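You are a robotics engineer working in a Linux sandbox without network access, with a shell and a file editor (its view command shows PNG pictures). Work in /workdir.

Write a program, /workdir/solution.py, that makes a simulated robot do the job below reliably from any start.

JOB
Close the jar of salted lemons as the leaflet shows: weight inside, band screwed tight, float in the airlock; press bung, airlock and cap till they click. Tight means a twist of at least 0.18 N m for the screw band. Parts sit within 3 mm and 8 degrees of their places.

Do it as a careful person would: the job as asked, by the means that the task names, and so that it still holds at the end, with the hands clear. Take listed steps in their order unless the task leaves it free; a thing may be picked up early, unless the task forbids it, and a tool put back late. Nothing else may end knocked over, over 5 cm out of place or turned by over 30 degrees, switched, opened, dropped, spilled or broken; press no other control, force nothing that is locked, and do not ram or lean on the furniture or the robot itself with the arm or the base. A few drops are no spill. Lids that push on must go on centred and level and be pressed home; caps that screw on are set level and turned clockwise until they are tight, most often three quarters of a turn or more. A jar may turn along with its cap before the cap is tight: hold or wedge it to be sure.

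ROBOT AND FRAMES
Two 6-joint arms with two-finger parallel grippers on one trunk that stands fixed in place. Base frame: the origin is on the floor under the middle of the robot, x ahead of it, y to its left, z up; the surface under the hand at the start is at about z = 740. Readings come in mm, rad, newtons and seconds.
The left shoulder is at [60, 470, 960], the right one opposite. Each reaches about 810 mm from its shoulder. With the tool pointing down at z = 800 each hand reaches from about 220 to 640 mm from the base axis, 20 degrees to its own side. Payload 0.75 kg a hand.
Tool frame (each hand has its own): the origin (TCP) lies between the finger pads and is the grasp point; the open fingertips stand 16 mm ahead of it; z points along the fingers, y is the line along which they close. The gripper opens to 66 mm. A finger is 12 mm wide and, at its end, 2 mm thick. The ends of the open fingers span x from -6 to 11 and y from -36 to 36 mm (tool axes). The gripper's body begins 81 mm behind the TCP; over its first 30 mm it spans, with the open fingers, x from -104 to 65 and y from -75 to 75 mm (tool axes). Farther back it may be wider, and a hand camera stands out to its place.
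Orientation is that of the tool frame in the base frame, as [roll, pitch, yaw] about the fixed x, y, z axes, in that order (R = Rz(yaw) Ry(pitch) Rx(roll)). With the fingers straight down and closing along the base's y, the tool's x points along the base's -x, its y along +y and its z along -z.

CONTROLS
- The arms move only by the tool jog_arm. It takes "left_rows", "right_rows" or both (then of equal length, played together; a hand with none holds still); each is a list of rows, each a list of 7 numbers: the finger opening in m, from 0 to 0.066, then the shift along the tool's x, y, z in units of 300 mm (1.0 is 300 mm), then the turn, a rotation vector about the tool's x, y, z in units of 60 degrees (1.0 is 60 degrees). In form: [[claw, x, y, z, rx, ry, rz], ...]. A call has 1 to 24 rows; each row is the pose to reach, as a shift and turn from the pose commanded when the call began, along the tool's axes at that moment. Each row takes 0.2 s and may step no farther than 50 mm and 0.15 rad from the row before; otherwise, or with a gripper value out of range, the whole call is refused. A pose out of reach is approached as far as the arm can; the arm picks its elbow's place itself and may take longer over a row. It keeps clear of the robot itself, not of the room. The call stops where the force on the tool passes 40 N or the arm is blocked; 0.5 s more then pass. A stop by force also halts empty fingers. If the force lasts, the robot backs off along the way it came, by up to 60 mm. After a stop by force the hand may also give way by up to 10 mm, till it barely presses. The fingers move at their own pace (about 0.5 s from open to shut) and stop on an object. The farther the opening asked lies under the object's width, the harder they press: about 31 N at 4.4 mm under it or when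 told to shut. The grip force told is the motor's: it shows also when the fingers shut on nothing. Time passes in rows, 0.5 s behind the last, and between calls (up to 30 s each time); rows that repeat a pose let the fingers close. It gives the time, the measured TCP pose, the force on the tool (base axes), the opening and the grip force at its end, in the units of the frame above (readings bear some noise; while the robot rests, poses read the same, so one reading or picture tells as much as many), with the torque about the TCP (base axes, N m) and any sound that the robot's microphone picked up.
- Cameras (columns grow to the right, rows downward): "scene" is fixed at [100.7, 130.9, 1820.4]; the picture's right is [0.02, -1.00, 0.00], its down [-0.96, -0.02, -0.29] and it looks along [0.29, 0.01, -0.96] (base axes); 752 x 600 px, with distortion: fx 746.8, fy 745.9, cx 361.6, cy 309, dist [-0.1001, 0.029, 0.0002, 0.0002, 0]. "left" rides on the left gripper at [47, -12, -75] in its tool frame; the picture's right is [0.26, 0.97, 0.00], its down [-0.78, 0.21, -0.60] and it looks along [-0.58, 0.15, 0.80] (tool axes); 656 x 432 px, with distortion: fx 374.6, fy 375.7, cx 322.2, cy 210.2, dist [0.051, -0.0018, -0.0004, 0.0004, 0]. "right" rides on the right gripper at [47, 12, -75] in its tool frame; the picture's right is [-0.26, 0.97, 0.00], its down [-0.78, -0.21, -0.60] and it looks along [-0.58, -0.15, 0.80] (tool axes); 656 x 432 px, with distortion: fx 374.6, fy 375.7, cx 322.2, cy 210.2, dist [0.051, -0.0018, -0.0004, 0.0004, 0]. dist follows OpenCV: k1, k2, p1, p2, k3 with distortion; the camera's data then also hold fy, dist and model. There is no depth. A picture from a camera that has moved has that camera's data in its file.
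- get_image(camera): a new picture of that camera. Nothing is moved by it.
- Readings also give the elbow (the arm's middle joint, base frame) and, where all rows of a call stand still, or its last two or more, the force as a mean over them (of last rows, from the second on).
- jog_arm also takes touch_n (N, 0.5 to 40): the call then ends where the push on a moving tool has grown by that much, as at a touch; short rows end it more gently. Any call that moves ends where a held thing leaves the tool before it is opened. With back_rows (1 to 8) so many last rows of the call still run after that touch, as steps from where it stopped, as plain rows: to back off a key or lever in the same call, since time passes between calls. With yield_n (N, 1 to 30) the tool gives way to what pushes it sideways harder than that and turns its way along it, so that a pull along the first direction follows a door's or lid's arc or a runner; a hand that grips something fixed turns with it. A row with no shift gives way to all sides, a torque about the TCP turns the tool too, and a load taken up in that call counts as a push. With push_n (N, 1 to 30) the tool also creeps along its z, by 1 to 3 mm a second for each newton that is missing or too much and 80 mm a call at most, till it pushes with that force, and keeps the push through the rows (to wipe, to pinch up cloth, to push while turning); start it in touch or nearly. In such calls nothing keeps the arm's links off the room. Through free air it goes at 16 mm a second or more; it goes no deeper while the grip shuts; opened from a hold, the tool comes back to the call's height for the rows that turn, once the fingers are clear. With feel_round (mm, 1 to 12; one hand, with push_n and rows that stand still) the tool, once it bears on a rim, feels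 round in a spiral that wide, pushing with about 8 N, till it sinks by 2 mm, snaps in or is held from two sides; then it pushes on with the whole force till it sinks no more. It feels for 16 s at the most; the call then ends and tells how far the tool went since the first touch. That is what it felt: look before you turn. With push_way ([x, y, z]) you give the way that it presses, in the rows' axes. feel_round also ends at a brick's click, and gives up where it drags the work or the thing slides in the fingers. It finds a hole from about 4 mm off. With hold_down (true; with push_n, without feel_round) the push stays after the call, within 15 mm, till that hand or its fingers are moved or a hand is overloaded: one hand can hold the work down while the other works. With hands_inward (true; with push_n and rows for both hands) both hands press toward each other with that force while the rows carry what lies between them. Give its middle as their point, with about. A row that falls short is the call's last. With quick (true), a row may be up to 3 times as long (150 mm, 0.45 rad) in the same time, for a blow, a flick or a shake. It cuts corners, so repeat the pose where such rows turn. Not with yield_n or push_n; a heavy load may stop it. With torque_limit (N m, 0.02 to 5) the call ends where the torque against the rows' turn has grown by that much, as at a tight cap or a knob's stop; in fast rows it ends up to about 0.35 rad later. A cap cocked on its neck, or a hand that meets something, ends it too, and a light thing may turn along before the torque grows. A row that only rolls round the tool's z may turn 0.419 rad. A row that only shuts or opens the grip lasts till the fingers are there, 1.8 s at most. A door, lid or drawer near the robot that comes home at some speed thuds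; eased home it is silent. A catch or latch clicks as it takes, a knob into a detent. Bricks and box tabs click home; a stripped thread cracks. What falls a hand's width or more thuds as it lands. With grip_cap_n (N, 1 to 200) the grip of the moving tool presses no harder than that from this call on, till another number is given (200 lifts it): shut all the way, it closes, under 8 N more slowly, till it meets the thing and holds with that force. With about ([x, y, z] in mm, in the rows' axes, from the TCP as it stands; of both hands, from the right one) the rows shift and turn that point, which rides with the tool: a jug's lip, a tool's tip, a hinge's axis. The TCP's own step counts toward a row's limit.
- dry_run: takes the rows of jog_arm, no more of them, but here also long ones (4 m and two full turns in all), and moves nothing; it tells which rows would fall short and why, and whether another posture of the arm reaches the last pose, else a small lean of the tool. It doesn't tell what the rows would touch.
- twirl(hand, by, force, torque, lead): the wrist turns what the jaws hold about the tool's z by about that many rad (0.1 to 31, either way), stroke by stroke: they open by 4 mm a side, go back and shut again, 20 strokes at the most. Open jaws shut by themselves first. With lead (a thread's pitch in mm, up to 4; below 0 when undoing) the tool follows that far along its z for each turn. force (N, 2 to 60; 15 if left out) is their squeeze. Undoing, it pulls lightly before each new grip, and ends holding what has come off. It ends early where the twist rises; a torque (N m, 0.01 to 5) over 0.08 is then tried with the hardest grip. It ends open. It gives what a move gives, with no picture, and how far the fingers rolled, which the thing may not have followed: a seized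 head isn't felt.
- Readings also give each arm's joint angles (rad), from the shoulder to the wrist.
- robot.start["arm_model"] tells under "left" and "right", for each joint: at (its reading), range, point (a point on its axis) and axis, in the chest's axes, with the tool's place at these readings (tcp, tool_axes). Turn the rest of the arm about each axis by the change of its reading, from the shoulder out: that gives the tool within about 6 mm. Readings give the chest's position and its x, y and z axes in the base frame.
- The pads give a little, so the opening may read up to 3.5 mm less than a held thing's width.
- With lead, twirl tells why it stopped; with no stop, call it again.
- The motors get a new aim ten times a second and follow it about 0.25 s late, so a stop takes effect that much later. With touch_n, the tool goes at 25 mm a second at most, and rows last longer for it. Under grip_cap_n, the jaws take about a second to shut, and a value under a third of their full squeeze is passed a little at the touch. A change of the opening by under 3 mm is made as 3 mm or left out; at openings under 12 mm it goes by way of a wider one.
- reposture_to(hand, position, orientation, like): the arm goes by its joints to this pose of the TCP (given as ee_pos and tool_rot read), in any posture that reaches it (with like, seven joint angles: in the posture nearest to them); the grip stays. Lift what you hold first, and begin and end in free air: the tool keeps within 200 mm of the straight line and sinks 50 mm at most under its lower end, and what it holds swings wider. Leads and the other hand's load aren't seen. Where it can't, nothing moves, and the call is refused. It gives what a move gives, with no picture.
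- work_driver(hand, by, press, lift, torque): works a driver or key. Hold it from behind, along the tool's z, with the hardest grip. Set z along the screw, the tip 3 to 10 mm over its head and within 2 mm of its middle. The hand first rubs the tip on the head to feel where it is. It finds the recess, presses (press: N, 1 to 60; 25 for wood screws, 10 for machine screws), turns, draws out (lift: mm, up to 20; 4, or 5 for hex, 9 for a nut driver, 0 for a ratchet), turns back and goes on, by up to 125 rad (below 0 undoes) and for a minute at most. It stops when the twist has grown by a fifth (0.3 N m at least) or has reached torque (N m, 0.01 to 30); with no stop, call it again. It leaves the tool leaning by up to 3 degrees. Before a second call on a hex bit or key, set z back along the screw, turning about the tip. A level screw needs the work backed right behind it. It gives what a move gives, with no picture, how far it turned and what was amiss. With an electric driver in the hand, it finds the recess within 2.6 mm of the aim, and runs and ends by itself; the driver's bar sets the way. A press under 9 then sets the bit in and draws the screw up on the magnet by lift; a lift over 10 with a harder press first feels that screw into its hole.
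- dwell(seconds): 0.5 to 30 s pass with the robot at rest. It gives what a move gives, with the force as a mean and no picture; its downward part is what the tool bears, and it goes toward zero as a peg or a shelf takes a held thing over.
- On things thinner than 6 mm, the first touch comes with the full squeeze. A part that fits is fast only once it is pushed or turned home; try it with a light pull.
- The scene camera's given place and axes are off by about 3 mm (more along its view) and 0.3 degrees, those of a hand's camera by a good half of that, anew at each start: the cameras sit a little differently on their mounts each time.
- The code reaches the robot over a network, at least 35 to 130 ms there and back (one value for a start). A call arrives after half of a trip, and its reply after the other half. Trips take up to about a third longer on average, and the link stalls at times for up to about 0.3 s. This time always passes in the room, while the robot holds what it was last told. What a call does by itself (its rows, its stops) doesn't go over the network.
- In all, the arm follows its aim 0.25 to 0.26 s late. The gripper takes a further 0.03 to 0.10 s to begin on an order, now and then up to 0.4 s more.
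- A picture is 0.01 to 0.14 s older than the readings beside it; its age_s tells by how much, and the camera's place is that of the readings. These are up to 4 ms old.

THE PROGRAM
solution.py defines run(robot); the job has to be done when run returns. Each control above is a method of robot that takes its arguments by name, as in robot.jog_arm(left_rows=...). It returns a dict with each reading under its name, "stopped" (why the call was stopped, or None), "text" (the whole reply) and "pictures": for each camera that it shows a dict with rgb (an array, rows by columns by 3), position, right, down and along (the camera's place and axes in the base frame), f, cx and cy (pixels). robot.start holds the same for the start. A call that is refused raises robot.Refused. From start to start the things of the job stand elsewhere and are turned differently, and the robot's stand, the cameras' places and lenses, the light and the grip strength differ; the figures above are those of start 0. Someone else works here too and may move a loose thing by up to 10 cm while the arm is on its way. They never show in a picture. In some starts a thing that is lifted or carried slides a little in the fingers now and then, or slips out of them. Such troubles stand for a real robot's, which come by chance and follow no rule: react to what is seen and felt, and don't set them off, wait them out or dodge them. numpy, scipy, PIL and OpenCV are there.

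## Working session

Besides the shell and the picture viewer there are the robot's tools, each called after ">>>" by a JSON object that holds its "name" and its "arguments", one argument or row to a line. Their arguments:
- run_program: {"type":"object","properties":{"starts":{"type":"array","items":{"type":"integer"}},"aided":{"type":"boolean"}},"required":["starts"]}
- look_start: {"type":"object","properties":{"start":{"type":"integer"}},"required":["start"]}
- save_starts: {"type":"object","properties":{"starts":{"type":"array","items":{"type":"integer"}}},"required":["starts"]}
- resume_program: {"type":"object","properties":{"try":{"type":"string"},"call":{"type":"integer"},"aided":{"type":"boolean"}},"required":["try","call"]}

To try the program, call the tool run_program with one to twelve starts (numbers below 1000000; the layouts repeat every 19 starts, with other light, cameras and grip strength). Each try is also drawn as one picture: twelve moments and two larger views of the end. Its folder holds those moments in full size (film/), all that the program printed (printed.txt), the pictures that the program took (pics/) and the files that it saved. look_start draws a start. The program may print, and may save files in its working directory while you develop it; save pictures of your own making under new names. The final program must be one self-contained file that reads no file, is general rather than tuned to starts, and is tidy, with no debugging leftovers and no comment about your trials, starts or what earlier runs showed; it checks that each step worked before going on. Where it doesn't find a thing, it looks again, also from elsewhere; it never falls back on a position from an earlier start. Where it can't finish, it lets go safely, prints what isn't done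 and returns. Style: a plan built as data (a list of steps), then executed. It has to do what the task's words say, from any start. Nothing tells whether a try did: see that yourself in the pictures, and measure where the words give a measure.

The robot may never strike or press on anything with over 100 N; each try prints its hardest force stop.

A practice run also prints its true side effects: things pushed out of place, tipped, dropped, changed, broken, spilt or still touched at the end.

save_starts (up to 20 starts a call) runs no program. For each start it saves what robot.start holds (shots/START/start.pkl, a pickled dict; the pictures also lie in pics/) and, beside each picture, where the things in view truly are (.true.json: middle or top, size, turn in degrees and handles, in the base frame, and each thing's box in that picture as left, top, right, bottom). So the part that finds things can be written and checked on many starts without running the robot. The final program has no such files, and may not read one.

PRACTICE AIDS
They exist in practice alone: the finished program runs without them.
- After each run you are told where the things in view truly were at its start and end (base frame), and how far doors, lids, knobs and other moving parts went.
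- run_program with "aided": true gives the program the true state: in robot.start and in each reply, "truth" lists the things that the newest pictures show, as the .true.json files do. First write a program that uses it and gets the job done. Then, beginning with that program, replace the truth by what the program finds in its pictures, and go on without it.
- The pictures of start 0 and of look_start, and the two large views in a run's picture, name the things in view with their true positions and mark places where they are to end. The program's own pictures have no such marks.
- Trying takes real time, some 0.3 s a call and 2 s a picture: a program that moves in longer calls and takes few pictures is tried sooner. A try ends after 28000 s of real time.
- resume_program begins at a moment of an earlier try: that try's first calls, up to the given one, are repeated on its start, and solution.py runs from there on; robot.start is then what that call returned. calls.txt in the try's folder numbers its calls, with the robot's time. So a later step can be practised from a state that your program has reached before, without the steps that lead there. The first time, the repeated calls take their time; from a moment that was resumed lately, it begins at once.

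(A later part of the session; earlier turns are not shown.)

>>> {"name": "run_program", "arguments": {
  "starts": [1174,1175,1176,1177,1178,1179,1180,1181,1182,1183],
  "aided": true
}}

```text
start 1174: the program ran to its end; ended at 618 s after 521 calls; force stops 0; side effects: none; picture: runs/081_start1174/film.png
truly, at the start (base frame, mm): lemon jar middle [299.0, -50.0, 807.0], turned -23.0 degrees; brown weight middle [259.0, 83.0, 751.0], turned 142.0 degrees; white jar lid middle [267.0, -190.0, 750.0], turned 10.0 degrees; orange float middle [418.0, 11.0, 756.0], turned 153.0 degrees; screw band middle [302.0, -353.0, 749.0], turned -161.0 degrees; red bung middle [344.0, 234.0, 750.0], turned 7.0 degrees; airlock cup middle [371.0, 159.0, 756.0], turned 151.0 degrees; green airlock cap middle [257.0, -275.0, 746.0], turned -1.0 degrees; airlock drainer middle [430.0, 187.0, 754.0], turned -91.0 degrees; leaflet middle [599.0, -54.0, 873.0], turned -85.0 degrees; salt mill middle [640.0, 270.0, 830.0], turned -90.0 degrees
truly, at the end (base frame, mm): lemon jar middle [299.0, -51.0, 807.0], turned -37.0 degrees; white jar lid middle [300.0, -51.0, 879.0], turned 15.0 degrees; screw band middle [299.0, -51.0, 872.0], turned 3.0 degrees; red bung middle [300.0, -51.0, 890.0], turned 15.0 degrees; airlock cup middle [300.0, -51.0, 915.0], turned 23.0 degrees; green airlock cap middle [300.0, -51.0, 943.0], turned 18.0 degrees; airlock drainer middle [432.0, 185.0, 754.0], turned -90.0 degrees; pot of basil middle [595.0, -600.0, 865.0], turned -70.0 degrees
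truly, parts that move: green pizza box lid flap turns from 90 (shut) to 0 (open) degrees: 0 at the start, 0 to 0 on the way, 0 at the end
#47 place the weight: the weight has slipped out
#142 place the band: the band isn't where it was
#376 place the airlock cup: the fingers are in touch with something

start 1175: the program ran to its end; ended at 571 s after 460 calls; force stops 0; side effects: none; picture: runs/081_start1175/film.png
truly, at the start (base frame, mm): lemon jar middle [410.0, 60.0, 807.0], turned -90.0 degrees; brown weight middle [285.0, 270.0, 751.0], turned 34.0 degrees; white jar lid middle [393.0, -54.0, 750.0], turned 171.0 degrees; orange float middle [330.0, 69.0, 756.0], turned -176.0 degrees; screw band middle [383.0, -136.0, 749.0], turned 176.0 degrees; red bung middle [473.0, 142.0, 750.0], turned -12.0 degrees; airlock cup middle [388.0, 189.0, 756.0], turned -9.0 degrees; green airlock cap middle [342.0, -254.0, 746.0], turned 48.0 degrees; leaflet middle [610.0, -5.0, 873.0], turned -90.0 degrees; airlock drainer middle [430.0, 280.0, 754.0], turned -90.0 degrees
truly, at the end (base frame, mm): lemon jar middle [411.0, 61.0, 807.0], turned -90.0 degrees; white jar lid middle [411.0, 61.0, 879.0], turned 89.0 degrees; orange float middle [410.0, 63.0, 926.0], turned 127.0 degrees; screw band middle [411.0, 61.0, 872.0], turned 127.0 degrees; red bung middle [411.0, 61.0, 890.0], turned 22.0 degrees; airlock cup middle [411.0, 61.0, 915.0], turned -173.0 degrees; green airlock cap middle [411.0, 61.0, 943.0], turned 163.0 degrees; airlock drainer middle [430.0, 280.0, 754.0], turned -90.0 degrees; green pizza box lid flap middle [230.0, -695.0, 741.0], turned to 0.0 degrees (shut 90.0, open 0.0); pot of basil middle [595.0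, -500.0, 865.0], turned -70.0 degrees; salt mill middle [640.0, 370.0, 830.0], turned -90.0 degrees
truly, parts that move: green pizza box lid flap turns from 90 (shut) to 0 (open) degrees: 0 at the start, 0 to 0 on the way, 0 at the end

start 1176: the program ran to its end; ended at 1369 s after 1083 calls; force stops 0; side effects: none; picture: runs/081_start1176/film.png
truly, at the start (base frame, mm): lemon jar middle [512.0, 62.0, 807.0], turned -80.0 degrees; brown weight middle [394.0, -59.0, 751.0], turned -107.0 degrees; white jar lid middle [371.0, -193.0, 750.0], turned 98.0 degrees; orange float middle [467.0, 173.0, 756.0], turned 134.0 degrees; screw band middle [394.0, 86.0, 749.0], turned 80.0 degrees; red bung middle [415.0, 254.0, 750.0], turned 134.0 degrees; airlock cup middle [346.0, 173.0, 756.0], turned -174.0 degrees; green airlock cap middle [472.0, -165.0, 746.0], turned -56.0 degrees; airlock drainer middle [530.0, 280.0, 754.0], turned -90.0 degrees; leaflet middle [684.0, 50.0, 873.0], turned -91.0 degrees; salt mill middle [740.0, 370.0, 830.0], turned -90.0 degrees
truly, at the end (base frame, mm): lemon jar middle [511.0, 63.0, 807.0], turned -83.0 degrees; white jar lid middle [511.0, 63.0, 879.0], turned -5.0 degrees; orange float middle [510.0, 63.0, 926.0], turned 37.0 degrees; screw band middle [511.0, 63.0, 872.0], turned -101.0 degrees; red bung middle [511.0, 63.0, 890.0], turned 81.0 degrees; airlock cup middle [511.0, 63.0, 915.0], turned -154.0 degrees; green airlock cap middle [511.0, 63.0, 943.0], turned 9.0 degrees; green pizza box lid flap middle [330.0, -695.0, 741.0], turned to 0.0 degrees (shut 90.0, open 0.0); airlock drainer middle [530.0, 280.0, 754.0], turned -90.0 degrees
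truly, parts that move: green pizza box lid flap turns from 90 (shut) to 0 (open) degrees: 0 at the start, 0 to 0 on the way, 0 at the end
#46 place the weight: the weight has slipped out
#127 place the lid: the lid has slipped out
#207 place the band: the band has slipped out
#272 place the band: the band sits askew
#634 place the airlock cup: the airlock cup doesn't go in
#737 place the float: the float has slipped out
#793 place the float: the float sits askew
#811 place the float: the fingers are in touch with something
#815 place the float: the float isn't where it was
#862 place the float: the float sits askew
#874 place the float: the fingers didn't get the float
#882 place the float: the float isn't where it was
#1018 place the cap: the arm falls short

start 1177: the program ran to its end; ended at 709 s after 540 calls; force stops 2, the hardest at 40 N; side effects: fj band on the floor; picture: runs/081_start1177/film.png
truly, at the start (base frame, mm): lemon jar middle [460.0, -46.0, 807.0], turned 83.0 degrees; brown weight middle [602.0, 253.0, 751.0], turned -51.0 degrees; white jar lid middle [390.0, -185.0, 750.0], turned -15.0 degrees; orange float middle [558.0, -301.0, 756.0], turned 119.0 degrees; screw band middle [321.0, -35.0, 749.0], turned 165.0 degrees; red bung middle [432.0, 116.0, 750.0], turned 98.0 degrees; airlock cup middle [336.0, 187.0, 756.0], turned -65.0 degrees; green airlock cap middle [460.0, -279.0, 746.0], turned -5.0 degrees; airlock drainer middle [480.0, 180.0, 754.0], turned -90.0 degrees; leaflet middle [634.0, -11.0, 873.0], turned -90.0 degrees; salt mill middle [690.0, 270.0, 830.0], turned -90.0 degrees
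truly, at the end (base frame, mm): lemon jar middle [462.0, -42.0, 807.0], turned 80.0 degrees; brown weight middle [463.0, -42.0, 855.0], turned -44.0 degrees; white jar lid middle [463.0, -41.0, 879.0], turned 152.0 degrees; orange float middle [558.0, -301.0, 756.0], turned 119.0 degrees; screw band middle [331.0, -60.0, 9.0], turned -136.0 degrees; red bung middle [432.0, 116.0, 750.0], turned 98.0 degrees; airlock cup middle [336.0, 187.0, 756.0], turned -65.0 degrees; green airlock cap middle [460.0, -279.0, 746.0], turned -5.0 degrees; airlock drainer middle [480.0, 180.0, 754.0], turned -90.0 degrees
#47 place the weight: the weight has slipped out
#177 place the band: the band has slipped out
#249 place the band: the band isn't on the jar
#319 place the band: the band isn't on the jar
#370 place the band: the band isn't where it was
#426 place the band: stopped in row 6 (right hand): the force on the tool passed its limit at 40 N (the readings are from after the stop); the commanded pose is now the measured one
#441 place the band: the fingers didn't get the band
#458 place the band: the fingers didn't get the band
#475 place the band: the fingers didn't get the band
#490 place the band: the fingers are in touch with something
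#510 place the band: the fingers are in touch with something
#530 place the band: the fingers are in touch with something
#534 place the band: stopped (right hand): the force on the tool passed its limit at 40 N (the readings are from after the stop); the commanded pose is now the measured one
#534 Giving up: Setback('stopped (right hand): the force on the tool passed its limit at 40 N (the readings are from after the stop); the commanded pose is now the measured one')
#536 Not done: place the band
#536 Not done: screw the band
#536 Not done: place the bung
#536 Not done: press the bung
#536 Not done: place the airlock cup
#536 Not done: press the airlock cup
#536 Not done: place the float
#536 Not done: place the cap
#536 Not done: press the cap

start 1178: the program ran to its end; ended at 1571 s after 1369 calls; force stops 0; side effects: none; picture: runs/081_start1178/film.png
truly, at the start (base frame, mm): lemon jar middle [362.0, 116.0, 807.0], turned 114.0 degrees; brown weight middle [334.0, 221.0, 751.0], turned -61.0 degrees; white jar lid middle [593.0, -178.0, 750.0], turned -172.0 degrees; orange float middle [489.0, -132.0, 756.0], turned -92.0 degrees; screw band middle [405.0, -97.0, 749.0], turned -29.0 degrees; red bung middle [519.0, 441.0, 750.0], turned -35.0 degrees; airlock cup middle [471.0, 446.0, 756.0], turned 145.0 degrees; green airlock cap middle [318.0, -52.0, 746.0], turned -94.0 degrees; leaflet middle [633.0, 134.0, 873.0], turned -91.0 degrees; airlock drainer middle [480.0, 330.0, 754.0], turned -90.0 degrees
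truly, at the end (base frame, mm): lemon jar middle [362.0, 116.0, 807.0], turned 113.0 degrees; white jar lid middle [361.0, 115.0, 879.0], turned -120.0 degrees; orange float middle [486.0, -132.0, 756.0], turned -92.0 degrees; screw band middle [362.0, 116.0, 872.0], turned -108.0 degrees; red bung middle [361.0, 115.0, 890.0], turned -94.0 degrees; airlock cup middle [361.0, 115.0, 915.0], turned -152.0 degrees; green airlock cap middle [318.0, -52.0, 746.0], turned -94.0 degrees; green pizza box lid flap middle [280.0, -645.0, 741.0], turned to 0.0 degrees (shut 90.0, open 0.0); airlock drainer middle [480.0, 330.0, 754.0], turned -90.0 degrees; green pizza box lid middle [280.0, -742.0, 741.0], turned to 0.0 degrees (shut 90.0, open 0.0); green pizza box right lid wing middle [372.0, -739.0, 741.0], turned to 0.0 degrees (shut 90.0, open 0.0)
truly, parts that move: green pizza box lid flap turns from 90 (shut) to 0 (open) degrees: 0 at the start, 0 to 0 on the way, 0 at the end; green pizza box right lid wing turns from 90 (shut) to 0 (open) degrees: 0 at the start, 0 to 0 on the way, 0 at the end; green pizza box lid turns from 90 (shut) to 0 (open) degrees: 0 at the start, 0 to 0 on the way, 0 at the end
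#288 place the bung: the bung has slipped out
#439 place the float: the float has slipped out
#528 place the float: the float isn't on the jar
#611 place the float: the float isn't on the jar
#694 place the float: the float isn't on the jar
#777 place the float: the float isn't on the jar
#860 place the float: the float isn't on the jar
#943 place the float: the float isn't on the jar
#1026 place the float: the float isn't on the jar
#1109 place the float: the float isn't on the jar
#1192 place the float: the float isn't on the jar
#1285 place the float: the float isn't on the jar
#1368 place the float: the float isn't on the jar
#1368 Giving up: Setback("the float isn't on the jar")
#1369 Not done: place the float
#1369 Not done: place the cap
#1369 Not done: press the cap

start 1179: the program ran to its end; ended at 923 s after 725 calls; force stops 0; side effects: none; picture: runs/081_start1179/film.png
truly, at the start (base frame, mm): lemon jar middle [552.0, 24.0, 807.0], turned -30.0 degrees; brown weight middle [490.0, 319.0, 751.0], turned -96.0 degrees; white jar lid middle [399.0, -183.0, 750.0], turned -96.0 degrees; orange float middle [489.0, -74.0, 756.0], turned -160.0 degrees; screw band middle [589.0, -179.0, 749.0], turned -173.0 degrees; red bung middle [431.0, 157.0, 750.0], turned -156.0 degrees; airlock cup middle [507.0, 175.0, 756.0], turned -124.0 degrees; green airlock cap middle [656.0, -305.0, 746.0], turned -111.0 degrees; airlock drainer middle [551.0, 208.0, 754.0], turned -86.0 degrees
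truly, at the end (base frame, mm): lemon jar middle [546.0, 23.0, 807.0], turned -39.0 degrees; white jar lid middle [546.0, 23.0, 879.0], turned 176.0 degrees; screw band middle [546.0, 23.0, 872.0], turned -44.0 degrees; airlock cup middle [546.0, 23.0, 915.0], turned 163.0 degrees; green airlock cap middle [546.0, 23.0, 943.0], turned -41.0 degrees; green pizza box lid flap middle [380.0, -745.0, 741.0], turned to 0.0 degrees (shut 90.0, open 0.0)
truly, parts that move: green pizza box lid flap turns from 90 (shut) to 0 (open) degrees: 0 at the start, 0 to 0 on the way, 0 at the end
#75 place the lid: the lid has slipped out
#348 place the bung: the bung isn't where it was
#388 place the bung: the bung has slipped out
#569 place the float: the float has slipped out

start 1180: the program ran to its end; ended at 676 s after 542 calls; force stops 0; side effects: none; picture: runs/081_start1180/film.png
truly, at the start (base frame, mm): lemon jar middle [421.0, 216.0, 807.0], turned -27.0 degrees; brown weight middle [457.0, -100.0, 751.0], turned -26.0 degrees; white jar lid middle [473.0, 4.0, 750.0], turned 45.0 degrees; orange float middle [520.0, -64.0, 756.0], turned 57.0 degrees; screw band middle [385.0, -306.0, 749.0], turned 113.0 degrees; red bung middle [509.0, 330.0, 750.0], turned -126.0 degrees; airlock cup middle [501.0, 89.0, 756.0], turned -96.0 degrees; green airlock cap middle [519.0, -287.0, 746.0], turned -125.0 degrees; leaflet middle [678.0, -7.0, 873.0], turned -90.0 degrees; airlock drainer middle [530.0, 230.0, 754.0], turned -90.0 degrees
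truly, at the end (base frame, mm): lemon jar middle [421.0, 216.0, 807.0], turned -28.0 degrees; white jar lid middle [421.0, 216.0, 879.0], turned 62.0 degrees; orange float middle [420.0, 218.0, 926.0], turned 47.0 degrees; screw band middle [421.0, 216.0, 872.0], turned -112.0 degrees; red bung middle [421.0, 216.0, 890.0], turned -98.0 degrees; airlock cup middle [421.0, 216.0, 915.0], turned 61.0 degrees; green airlock cap middle [421.0, 216.0, 943.0], turned -73.0 degrees; green pizza box lid flap middle [330.0, -745.0, 741.0], turned to 0.0 degrees (shut 90.0, open 0.0); airlock drainer middle [530.0, 230.0, 754.0], turned -90.0 degrees
truly, parts that move: green pizza box lid flap turns from 90 (shut) to 0 (open) degrees: 0 at the start, 0 to 0 on the way, 0 at the end
#26 place the weight: the weight isn't where it was
#94 place the lid: the lid has slipped out

start 1181: the program ran to its end; ended at 547 s after 449 calls; force stops 0; side effects: none; picture: runs/081_start1181/film.png
truly, at the start (base frame, mm): lemon jar middle [368.0, 1.0, 807.0], turned 124.0 degrees; brown weight middle [421.0, 395.0, 751.0], turned 25.0 degrees; white jar lid middle [484.0, 59.0, 750.0], turned 43.0 degrees; orange float middle [344.0, 103.0, 756.0], turned -117.0 degrees; screw band middle [600.0, -219.0, 749.0], turned 96.0 degrees; red bung middle [351.0, 321.0, 750.0], turned -52.0 degrees; airlock cup middle [334.0, 207.0, 756.0], turned 1.0 degrees; green airlock cap middle [297.0, -128.0, 746.0], turned 76.0 degrees; airlock drainer middle [480.0, 280.0, 754.0], turned -90.0 degrees; leaflet middle [651.0, 68.0, 873.0], turned -91.0 degrees
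truly, at the end (base frame, mm): lemon jar middle [367.0, 4.0, 807.0], turned 115.0 degrees; brown weight middle [369.0, 5.0, 855.0], turned -154.0 degrees; white jar lid middle [367.0, 4.0, 879.0], turned 118.0 degrees; orange float middle [366.0, 6.0, 926.0], turned -132.0 degrees; screw band middle [367.0, 4.0, 872.0], turned -163.0 degrees; red bung middle [367.0, 4.0, 889.0], turned -60.0 degrees; airlock cup middle [367.0, 4.0, 915.0], turned -169.0 degrees; green airlock cap middle [367.0, 4.0, 943.0], turned 96.0 degrees; airlock drainer middle [480.0, 280.0, 754.0], turned -90.0 degrees; green pizza box lid flap middle [280.0, -695.0, 741.0], turned to 0.0 degrees (shut 90.0, open 0.0)
truly, parts that move: green pizza box lid flap turns from 90 (shut) to 0 (open) degrees: 0 at the start, 0 to 0 on the way, 0 at the end

start 1182: the program ran to its end; ended at 1290 s after 953 calls; force stops 0; side effects: none; picture: runs/081_start1182/film.png
truly, at the start (base frame, mm): lemon jar middle [379.0, 125.0, 807.0], turned -29.0 degrees; brown weight middle [480.0, -85.0, 751.0], turned -140.0 degrees; white jar lid middle [357.0, -140.0, 750.0], turned -114.0 degrees; orange float middle [497.0, 123.0, 756.0], turned -6.0 degrees; screw band middle [457.0, -208.0, 749.0], turned 135.0 degrees; red bung middle [531.0, 337.0, 750.0], turned -45.0 degrees; airlock cup middle [495.0, 412.0, 756.0], turned -150.0 degrees; green airlock cap middle [562.0, -242.0, 746.0], turned -157.0 degrees; airlock drainer middle [480.0, 280.0, 754.0], turned -90.0 degrees; leaflet middle [661.0, 60.0, 873.0], turned -90.0 degrees; salt mill middle [690.0, 370.0, 830.0], turned -90.0 degrees
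truly, at the end (base frame, mm): lemon jar middle [379.0, 125.0, 807.0], turned -30.0 degrees; white jar lid middle [378.0, 126.0, 879.0], turned 43.0 degrees; orange float middle [377.0, 127.0, 926.0], turned 36.0 degrees; screw band middle [379.0, 125.0, 872.0], turned 40.0 degrees; red bung middle [378.0, 126.0, 890.0], turned -86.0 degrees; airlock cup middle [378.0, 126.0, 915.0], turned 38.0 degrees; green airlock cap middle [378.0, 126.0, 943.0], turned -66.0 degrees; airlock drainer middle [480.0, 280.0, 754.0], turned -90.0 degrees; green pizza box lid flap middle [280.0, -695.0, 741.0], turned to 0.0 degrees (shut 90.0, open 0.0)
truly, parts that move: green pizza box lid flap turns from 90 (shut) to 0 (open) degrees: 0 at the start, 0 to 0 on the way, 0 at the end
#36 place the weight: the weight has slipped out
#121 place the lid: the lid has slipped out
#166 place the lid: the lid isn't where it was
#212 place the lid: the lid isn't where it was
#231 place the lid: the lid isn't where it was
#270 place the lid: the fingers didn't get the lid
#286 place the lid: the fingers didn't get the lid
#300 place the lid: the fingers are in touch with something
#316 place the lid: the fingers didn't get the lid
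#326 place the lid: the lid isn't where it was
#371 place the lid: the lid isn't where it was
#693 place the airlock cup: the airlock cup has slipped out
#820 place the float: the float has slipped out

start 1183: the program ran to its end; ended at 666 s after 535 calls; force stops 0; side effects: none; picture: runs/081_start1183/film.png
truly, at the start (base frame, mm): lemon jar middle [455.0, -79.0, 807.0], turned -143.0 degrees; brown weight middle [399.0, 206.0, 751.0], turned 169.0 degrees; white jar lid middle [333.0, -139.0, 750.0], turned -177.0 degrees; orange float middle [359.0, -20.0, 756.0], turned 178.0 degrees; screw band middle [353.0, 68.0, 749.0], turned 179.0 degrees; red bung middle [410.0, 285.0, 750.0], turned 131.0 degrees; airlock cup middle [447.0, 93.0, 756.0], turned -26.0 degrees; green airlock cap middle [488.0, -242.0, 746.0], turned 48.0 degrees; airlock drainer middle [480.0, 230.0, 754.0], turned -90.0 degrees; leaflet middle [638.0, -20.0, 873.0], turned -89.0 degrees
truly, at the end (base frame, mm): lemon jar middle [454.0, -80.0, 807.0], turned -146.0 degrees; white jar lid middle [455.0, -80.0, 879.0], turned -81.0 degrees; screw band middle [454.0, -80.0, 872.0], turned -133.0 degrees; red bung middle [455.0, -80.0, 890.0], turned 75.0 degrees; airlock cup middle [455.0, -80.0, 915.0], turned 137.0 degrees; green airlock cap middle [455.0, -80.0, 943.0], turned 58.0 degrees; airlock drainer middle [480.0, 230.0, 754.0], turned -90.0 degrees; green pizza box lid flap middle [280.0, -745.0, 741.0], turned to 0.0 degrees (shut 90.0, open 0.0)
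truly, parts that move: green pizza box lid flap turns from 90 (shut) to 0 (open) degrees: 0 at the start, 0 to 0 on the way, 0 at the end
#90 place the lid: the lid has slipped out
```

```bash
cd /workdir; ls; ls dev dev/src; wc -l dev/src/*.py; ls runs 2>/dev/null | tail -3
```

```text
dev
pics
runs
shots
solution.py
start0
tmp
dev:
__pycache__
ba.py
build.py
data.py
droptest.py
dv.py
ed.py
harness.py
kin.py
mv.py
old
ontop.py
pop.sh
poptest.py
pulltest.py
pv.py
resume.sh
sheet.py
slips.py
sol.py
src
sum.sh
t10.py
t11.py
t12.py
t13.py
t14.py
t15.py
t16.py
t17.py
t18.py
t19.py
t2.py
t20.py
t21.py
t22.py
t23.py
t24.py
t3.py
t4.py
t5.py
t6.py
t7.py
t8.py
t9.py
t_blob.py
t_cup.py
t_q.py
t_search.py
t_seek.py
t_stock.py
tr.sh
vis.py
wrapper.py

dev/src:
00_head.py
10_geom.py
20_arm.py
30_parts.py
40_vision.py
50_world.py
55_stock.py
60_room.py
70_motion.py
75_grasp.py
80_work.py
83_hands.py
85_job.py
   27 dev/src/00_head.py
   83 dev/src/10_geom.py
   77 dev/src/20_arm.py
  132 dev/src/30_parts.py
  251 dev/src/40_vision.py
  145 dev/src/50_world.py
   52 dev/src/55_stock.py
   84 dev/src/60_room.py
  197 dev/src/70_motion.py
   69 dev/src/75_grasp.py
  226 dev/src/80_work.py
  150 dev/src/83_hands.py
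  432 dev/src/85_job.py
 1925 total
081_start1181
081_start1182
081_start1183
```

```bash
cd /workdir; cat dev/src/00_head.py dev/src/30_parts.py dev/src/50_world.py dev/src/55_stock.py
```

```text
"""Closes the jar of salted lemons: weight, lid, screw band, bung, airlock cup, float and cap.

The parts are found by colour and measured by fitting their outlines in the pictures. The same
measurements calibrate the arms. Lengths are in mm, angles in rad and forces in N.
"""
from collections import Counter, namedtuple
from copy import copy
from itertools import product

import cv2
import numpy as np
from scipy import ndimage
from scipy.spatial.transform import Rotation

TABLE = 740.0
UP = np.array([0.0, 0.0, 1.0])
SIDE = {"left": 1.0, "right": -1.0}


class Setback(Exception):
    """A step went wrong in a way that another attempt may put right."""


class Lost(Setback):
    """A part is nowhere on the table."""


# ---------------------------------------------------------------- the parts

class Shape:
    """A round part, given in (radius, height) from its foot.

    The profile is its cross-section. Rings, walls and dark lines show as edges in a picture, and
    the painted stretch of the surface has its colour. The bulk is the room it takes up, as
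    cylinders (radius, from, to). It can rest on the table at these tilts (degrees), the usual one first.
    """

    def __init__(self, name, colour, profile, rings, walls, painted, rests=(0, 90, 180),
                 lines=(), bulk=None, clear=False):
        self.name, self.colour, self.rests, self.clear = name, colour, np.radians(rests), clear
        self.radius, self.height = np.max([*profile, *rings], axis=0)
        self.bulk = bulk or [(self.radius, 0, self.height)]
        middle = np.array([0, self.height / 2])
        self.profile = np.array(profile) - middle
        self.rings = np.array([*lines, *rings]) - middle
        self.lines, self.squash = len(lines), np.eye(3)
        self.walls = np.reshape(walls, (-1, 2, 2)) - middle
        self.size = np.hypot(self.radius, self.height / 2)
        section = np.zeros((int(self.height * 4) + 9, int(self.radius * 4) + 9), np.uint8)
        corners = [(r + 1 if r else -1, z + 1) for r, z in profile]
        cv2.fillPoly(section, [np.round(np.multiply(corners, 64)).astype(np.int32)], 1, shift=4)
        self.core = cv2.erode(section, np.ones((3, 3), np.uint8)).astype(bool)
        r, z = np.linspace(*(np.array(painted) - middle), 8).T
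        angle = np.arange(96) * 2.4
        self.paint = np.c_[np.tile(r, 12) * np.cos(angle), np.tile(r, 12) * np.sin(angle), np.tile(z, 12)]

    @staticmethod
    def facing(pose):
        """The part's frame, with its x axis towards the origin (the camera)."""
        side = unit(np.cross(pose[:3], pose[3:]) + 1e-9)
        return frame(np.c_[np.cross(side, pose[3:]), side, pose[3:]], pose[:3])

    def hides(self, pose, points):
        """Which points, in the camera's frame, lie behind the part."""
        rays, length = unit(points), np.linalg.norm(points, axis=1)
        nearest = rays @ pose[:3]
        hidden = (pose[:3] @ pose[:3] - nearest ** 2 < self.size ** 2) & (length > nearest - self.size)
        far = np.minimum(length - 0.8, nearest + self.size)[hidden, None]
        depth = far + np.minimum(nearest[hidden, None] - self.size - far, 0) * np.linspace(0, 1, 40) ** 1.5
        x, y, z = np.moveaxis(carry(inverse(self.facing(pose)), depth[..., None] * rays[hidden, None]), -1, 0)
        row = np.clip((z + self.height / 2 + 1) * 4 + 0.5, 0, self.core.shape[0] - 1).astype(int)
        column = np.clip((np.hypot(x, y) + 1) * 4 + 0.5, 0, self.core.shape[1] - 1).astype(int)
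        hidden[hidden] = self.core[row, column].any(axis=1)
        return hidden

    def edges(self, pose, spacing):
        """Points and tangents of the edges that face the camera, and the number of the edge of each."""
        own = self.facing(pose)
        eye = inverse(own)[:3, 3]
        rows = []
        for n, (r, z) in enumerate(self.rings):
            a = np.linspace(0, 2 * np.pi, int(np.clip(2 * np.pi * r / spacing, 12, 120)), endpoint=False)
            rows.append(np.c_[r * np.cos(a), r * np.sin(a), z + 0 * a, -np.sin(a), np.cos(a), 0 * a, n + 0 * a])
        for n, ((r0, z0), (r1, z1)) in enumerate(self.walls, len(self.rings)):
            slope = (r1 - r0) / (z1 - z0)
            cosine = (r0 + slope * (eye[2] - z0)) / max(eye[0], 1e-6)
            if abs(cosine) < 1:
                count = int(np.clip((z1 - z0) * unit(eye)[0] / spacing, 1, 40))
                z = z0 + (z1 - z0) * (np.arange(count) + 0.5) / count
                r = r0 + slope * (z - z0)
                for sine in np.sqrt(1 - cosine ** 2) * np.array([1, -1]):
                    along = np.tile([slope * cosine, slope * sine, 1, n], (count, 1))
                    rows.append(np.c_[r * cosine, r * sine, z, along])
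        rows = np.vstack(rows)
        points = carry(own, rows[:, :3])
        shown = ~self.hides(pose, points) | (self.clear & (rows[:, 6] >= len(self.rings)))
        return (pose[:3] + (points[shown] - pose[:3]) @ self.squash, rows[shown, 3:6] @ own[:3, :3].T @ self.squash,
                rows[shown, 6].astype(int))

    def squashed(self, direction, share):
        """The same part, squeezed to a share of its width in one direction."""
        other = copy(self)
        other.squash = np.eye(3) - (1 - share) * np.outer(direction, direction)
        return other

    def depth(self, tilt):
        """How far the part reaches under its middle when it's tilted this much."""
        return (self.profile @ [np.sin(tilt), -np.cos(tilt)]).max()

    def resting(self, x, y, tilt=0.0, heading=0.0):
        return np.r_[x, y, TABLE + self.depth(tilt), (turn_z(heading) @ turn_y(tilt))[:, 2]]

    def point(self, pose, height):
        """The point on the axis at this height over the foot."""
        return pose[:3] + pose[3:] * (height - self.height / 2)


JAR = Shape("jar", "yellow",
            [(0, 0), (46.8, 0), (46.8, 13.5), (45, 14.5), (44, 14.5), (44, 85), (21, 108), (0, 108)],
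            rings=[(46.8, 0), (46.8, 13.5), (45, 14.5), (22.1, 111.6), (22.1, 133.8), (25.7, 133.8)],
            walls=[[(46.8, 0), (46.8, 13.5)]], painted=[(30, 40), (15, 105)], rests=[0],
            bulk=[(47, 0, 98), (36, 98, 109), (27, 109, 134)])
WEIGHT = Shape("weight", "brown",
               [(0, 0), (19, 0), (20, 1), (20, 7), (8.1, 9), (6.9, 19.6), (5.9, 20.6), (0, 20.6)],
               rings=[(19.4, 0.3), (20, 7), (6.9, 19.6), (5.9, 20.6), (8.1, 9)], walls=[[(20, 1), (20, 7)]],
               painted=[(18, 7), (2, 11)], rests=[0, 90, 133, 180])
LID = Shape("lid", "white",
            [(7.2, 0), (21, 0), (21, 5.6), (25.75, 5.6), (25.75, 7.8), (12.5, 8), (12.5, 19.2), (7.2, 19.2)],
            rings=[(21, 0), (25.75, 5.6), (25.75, 7.8), (12.5, 19.1), (7.2, 18.2)], walls=[[(12.5, 8), (12.5, 19)]],
            painted=[(19, 8), (11, 18)], rests=[0, 139, 180])
BAND = Shape("band", "gold",
             [(26.5, 0), (29.25, 0), (29.25, 15.7), (27.8, 17.5), (19.5, 17.5), (19.5, 15), (26.5, 15)],
             rings=[(26.5, 0), (29.25, 0), (29.2, 15.7), (27.8, 17.5), (19.5, 17.5)],
             walls=[[(29.25, 0), (29.25, 15.7)]], painted=[(28, 6), (22, 17)])
BUNG = Shape("bung", "red",
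             [(4.1, 0), (6.5, 0), (7.1, 3), (7.1, 8.6), (11.5, 8.6), (11.5, 19.5), (4.1, 19.5)],
             rings=[(4.1, 0), (6.5, 0), (11.5, 8.6), (11.46, 19.5), (4.1, 18.5)],
             walls=[[(11.46, 8.6), (11.46, 19.5)], [(7.1, 3), (7.1, 8.6)]], painted=[(10, 10), (8, 19)],
             rests=[0, 60, 90, 180])
CUP = Shape("airlock cup", "white",
            [(0, 0), (2.5, 0), (3.9, 3), (3.9, 15.3), (15, 15.3), (16, 17.3), (16, 61.8), (13.5, 61.8),
             (13.5, 17.5), (0, 17.5)],
            rings=[(2.5, 0), (15, 15.4), (15.8, 61.8), (13.5, 61.8)], lines=[(16.1, 39)],
            walls=[[(16, 17.3), (16, 61.3)], [(13.5, 18), (13.5, 61)], [(3.9, 3), (3.9, 15.3)]],
            painted=[(11, 20), (11, 58)], rests=[90, 180], bulk=[(4, 0, 15), (16, 15, 62)], clear=True)
FLOAT = Shape("float", "orange", [(0, 0), (8.93, 0), (8.93, 30.9), (8, 32), (0, 32)],
              rings=[(6, 0), (8.93, 0), (8.93, 30.9)], walls=[[(8.93, 0), (8.93, 30.9)]],
              painted=[(7, 3), (6, 30)])
CAP = Shape("cap", "green", [(0, 0), (19.35, 0), (19.35, 12), (18.3, 13), (0, 13)],
            rings=[(17, 0), (19.35, 0), (19.3, 12.2)], walls=[[(19.35, 0), (19.35, 12)]],
            painted=[(18, 4), (4, 13)])
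SHAPES = [JAR, BUNG, CAP, BAND, FLOAT, WEIGHT, LID, CUP]

# Hue and its spread in degrees, then the least and the most saturation.
COLOURS = {"red": (5, 9, 0.5, 2), "orange": (27, 8, 0.62, 2), "brown": (12, 15, 0.22, 0.68),
           "gold": (45, 11, 0.25, 2), "yellow": (52, 11, 0.35, 2), "green": (130, 28, 0.2, 2),
           "wood": (32, 9, 0.25, 0.7), "table": (210, 25, 0.11, 2)}


# ---------------------------------------------------------------- what is known

View = namedtuple("View", "camera q picture")


class World:
    """Estimates the errors of the arms and the cameras together with the poses of the parts.

    An arm's errors: six joint offsets, the turn and shift of its base, and those of its camera.
    The earlier belief (mean, prior) and the sightings made since give the state and its covariance.
    """

    ARM_DOUBT = np.repeat([0.04, 0.005, 3.0, 0.003, 1.2], [6, 3, 3, 3, 3])
    SCENE_DOUBT = np.repeat([0.007, 4.0], 3)

    def __init__(self, start):
        doubts = {"left": self.ARM_DOUBT, "right": self.ARM_DOUBT, "scene": self.SCENE_DOUBT,
                  **dict.fromkeys(SHAPES, np.ones(6))}
        ends = np.cumsum([len(doubt) for doubt in doubts.values()])
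        self.index = dict(zip(doubts, np.split(np.arange(ends[-1]), ends[:-1])))
        self.state, self.covariance = np.zeros(ends[-1]), np.diag(np.concatenate(list(doubts.values())) ** 2)
        self.mean, self.prior, self.sightings = self.state.copy(), self.covariance.copy(), []
        self.placed, self.refuted = [], []
        self.scene, self.mounts = camera_frame(start["pictures"]["scene"]), {}
        for hand in SIDE:
            tool = chain(hand, read_joints(start, hand))[0]
            axes = tool[:3, :3].T @ camera_frame(start["pictures"][hand])[:3, :3]
            self.mounts[hand] = frame(axes, [47.15, -12.5 * SIDE[hand], -75.5])

    def remove(self, shape):
        self.placed = [other for other in self.placed if other is not shape]
        self.sightings = [sighting for sighting in self.sightings if sighting[1] is not shape]

    def refute(self, shape):
        """Notes that a part isn't as it was believed to be."""
        self.refuted.append((shape, self.pose(shape).copy()))
        self.remove(shape)

    def place(self, shape, pose, doubt, on=None):
        """Starts a new belief about a part's pose. If it sits on another part, it moves with that."""
        self.remove(shape)
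        self.placed.append(shape)
        index = self.index[shape]
        self.mean[index] = self.state[index] = pose
        for matrix in (self.prior, self.covariance):
            matrix[index] = matrix[self.index[on]] if on else 0
            matrix[:, index] = matrix[:, self.index[on]] if on else 0
            matrix[index, index] += np.square(doubt)

    def place_on_table(self, shape, pose):
        level = abs(pose[5]) > 0.99
        self.place(shape, pose, [100, 100, 0.3, 0.004, 0.004, 0.01] if level else [100, 100, 0.7, 1, 1, 0.02])

    def unsettle(self, keys, doubt, shift=0.0):
        """Allows for a change that these parts, or the errors of an arm, have in common."""
        index = np.concatenate([self.index[key] for key in keys])
        for values, matrix in ((self.mean, self.prior), (self.state, self.covariance)):
            values[index] += np.tile(shift + np.zeros(len(doubt)), len(keys))
            matrix[np.ix_(index, index)] += np.tile(np.diag(np.square(doubt)), (len(keys), len(keys)))

    def pose(self, shape):
        return self.state[self.index[shape]]

    def parts(self, *left_out):
        return [(shape, self.pose(shape)) for shape in self.placed if shape not in left_out]

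    def base(self, hand):
        errors = self.state[self.index[hand]]
        return swing(errors[6:9], shoulder(hand), errors[9:12])

    def offsets(self, hand):
        return self.state[self.index[hand][:6]]

    def tool(self, hand, q):
        """Where the tool truly is when the joints read q."""
        return self.base(hand) @ chain(hand, q + self.offsets(hand))[0]

    def postures(self, hand, tool):
        """The joint readings at which the tool truly is there."""
        return [q - self.offsets(hand) for q in postures(hand, inverse(self.base(hand)) @ tool)]

    def mount(self, hand):
        errors = self.state[self.index[hand]]
        return swing(errors[12:15], FINGERTIP, errors[15:]) @ self.mounts[hand]

    def camera(self, view):
        """A view's camera frame, and for each of its errors the turn and shift that it causes."""
        def free(axes, pivot):
            return np.block([[axes.T, np.cross(pivot, axes.T)], [0 * axes, axes.T]])

        if view.camera == "scene":
            errors, place = self.state[self.index["scene"]], self.scene[:3, 3]
            return swing(errors[:3], place, errors[3:]) @ self.scene, free(np.eye(3), place)
        hand = view.camera
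        tool, axes, points = chain(hand, view.q + self.offsets(hand))
        twists = np.vstack([np.c_[axes, np.cross(points, axes)], free(np.eye(3), shoulder(hand)),
                            free(tool[:3, :3], carry(tool, FINGERTIP))])
        return self.base(hand) @ tool @ self.mount(hand), twists

    def in_view(self, view, *left_out):
        """The parts and their poses in a view's camera frame."""
        to_camera = inverse(self.camera(view)[0])
        return [(shape, carry_pose(to_camera, pose)) for shape, pose in self.parts(*left_out)]

    def linearise(self, view, shape):
        """A part's pose in a view, its derivatives and the indices of the state that they belong to."""
        camera, twists = self.camera(view)
        pose, axes = self.pose(shape), camera[:3, :3]
        by_errors = -np.c_[(np.cross(twists[:, :3], pose[:3]) + twists[:, 3:]) @ axes,
                           np.cross(twists[:, :3], pose[3:]) @ axes].T
        return (carry_pose(inverse(camera), pose), np.c_[by_errors, np.kron(np.eye(2), axes.T)],
                np.r_[self.index[view.camera], self.index[shape]])

    def predict(self, view, shape):
        """Where a part should show in a view, with the covariance of that."""
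        pose, j, index = self.linearise(view, shape)
        return pose, j @ self.covariance[np.ix_(index, index)] @ j.T

    def add(self, view, shape, sighting):
        wobble = spread(0.15 + 0.0012 * np.linalg.norm(sighting.pose[:3]), 0.003)
        self.sightings.append((view, shape, sighting.pose,
                               np.linalg.cholesky(np.linalg.inv(sighting.covariance + wobble)).T))

    def solve(self, tolerances=(12, 6, 3, 3)):
        """Robust least squares, one round for each tolerance (in standard deviations)."""
        earlier = np.linalg.inv(self.prior)
        for tolerance in tolerances:
            information, pull = earlier.copy(), earlier @ (self.mean - self.state)
            for view, shape, seen, weights in self.sightings:
                pose, j, index = self.linearise(view, shape)
                j, miss = weights @ j, weights @ (seen - pose)
                trust = 1 / (1 + miss @ miss / tolerance ** 2)
                information[np.ix_(index, index)] += trust * j.T @ j
                pull[index] += trust * j.T @ miss
            self.covariance = np.linalg.inv(information)
            self.state = self.state + self.covariance @ pull
            for shape in self.placed:
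                self.state[self.index[shape][3:]] = unit(self.pose(shape)[3:])

    def learn(self):
        """Works the sightings into the belief for good."""
        self.solve()
        self.mean, self.prior, self.sightings = self.state.copy(), (self.covariance + self.covariance.T) / 2, []


# ---------------------------------------------------------------- finding parts

def on_the_table(shape, camera, pose):
    """The resting pose, in the base frame, that a sighting stands for."""
    middle, axis = np.split(carry_pose(camera, pose), 2)
    tilt = min(shape.rests, key=lambda rest: abs(rest - np.arccos(np.clip(axis[2], -1, 1))))
    rest, eye = shape.resting(0, 0, tilt, np.arctan2(axis[1], axis[0])), camera[:3, 3]
    rest[:3] = eye + (middle - eye) * (rest[2] - eye[2]) / min(middle[2] - eye[2], -1)
    return rest


def agree(world, shape, found, gate, least=0.04):
    """Places a part at the free spot that most of the (view, sightings) pairs bear out. True if there is one."""
    spots = [[(s, on_the_table(shape, world.camera(view)[0], s.pose)) for s in sightings if s.quality > FAINT]
             for view, sightings in found]
    best, most = None, 0.0
    for sighting, pose in (pair for pairs in spots for pair in pairs):
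        if gate < 20 and any(np.linalg.norm((at - pose)[:2]) < other.radius + 0.3 * shape.radius
                             for other, at in world.parts(shape)):
            continue
        backers = []
        for (view, _), pairs in zip(found, spots):
            backers += [(view, s) for s, other in pairs if alike(other, pose, gate)][:1]
        support = sum((s.quality - FAINT) ** 2 for _, s in backers) + 0.1 * (sighting.quality - FAINT) ** 2
        rank = support * 0.7 ** sum(part is shape and alike(at, pose, gate) for part, at in world.refuted)
        if support > least and rank > most:
            best, most = (pose, backers), rank
    if best:
        world.place_on_table(shape, best[0])
        for view, sighting in best[1]:
            world.add(view, shape, sighting)
    return best is not None


def search(world, shape, view, tilts):
    """A calibrated view and the sightings of a part in it."""
    return view, view.picture.search(shape, world.camera(view)[0], 0.012, tilts, world.in_view(view, shape))


def calibrate(world, views):
    """Finds the standing parts in the first pictures and calibrates the arms on them."""
    found = {shape: [(view, view.picture.search(shape, world.camera(view)[0],
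                                                0.01 if view.camera == "scene" else 0.06, [0.0]))
                     for view in views] for shape in SHAPES if shape.rests[0] == 0}
    for gate in (70, 25, 12):
        for shape in found:
            world.remove(shape)
        for shape in found:
            agree(world, shape, found[shape], gate)
        world.solve([*(gate / 5 * np.array([8, 4, 2, 1, 1])), 4, 3, 3])
```

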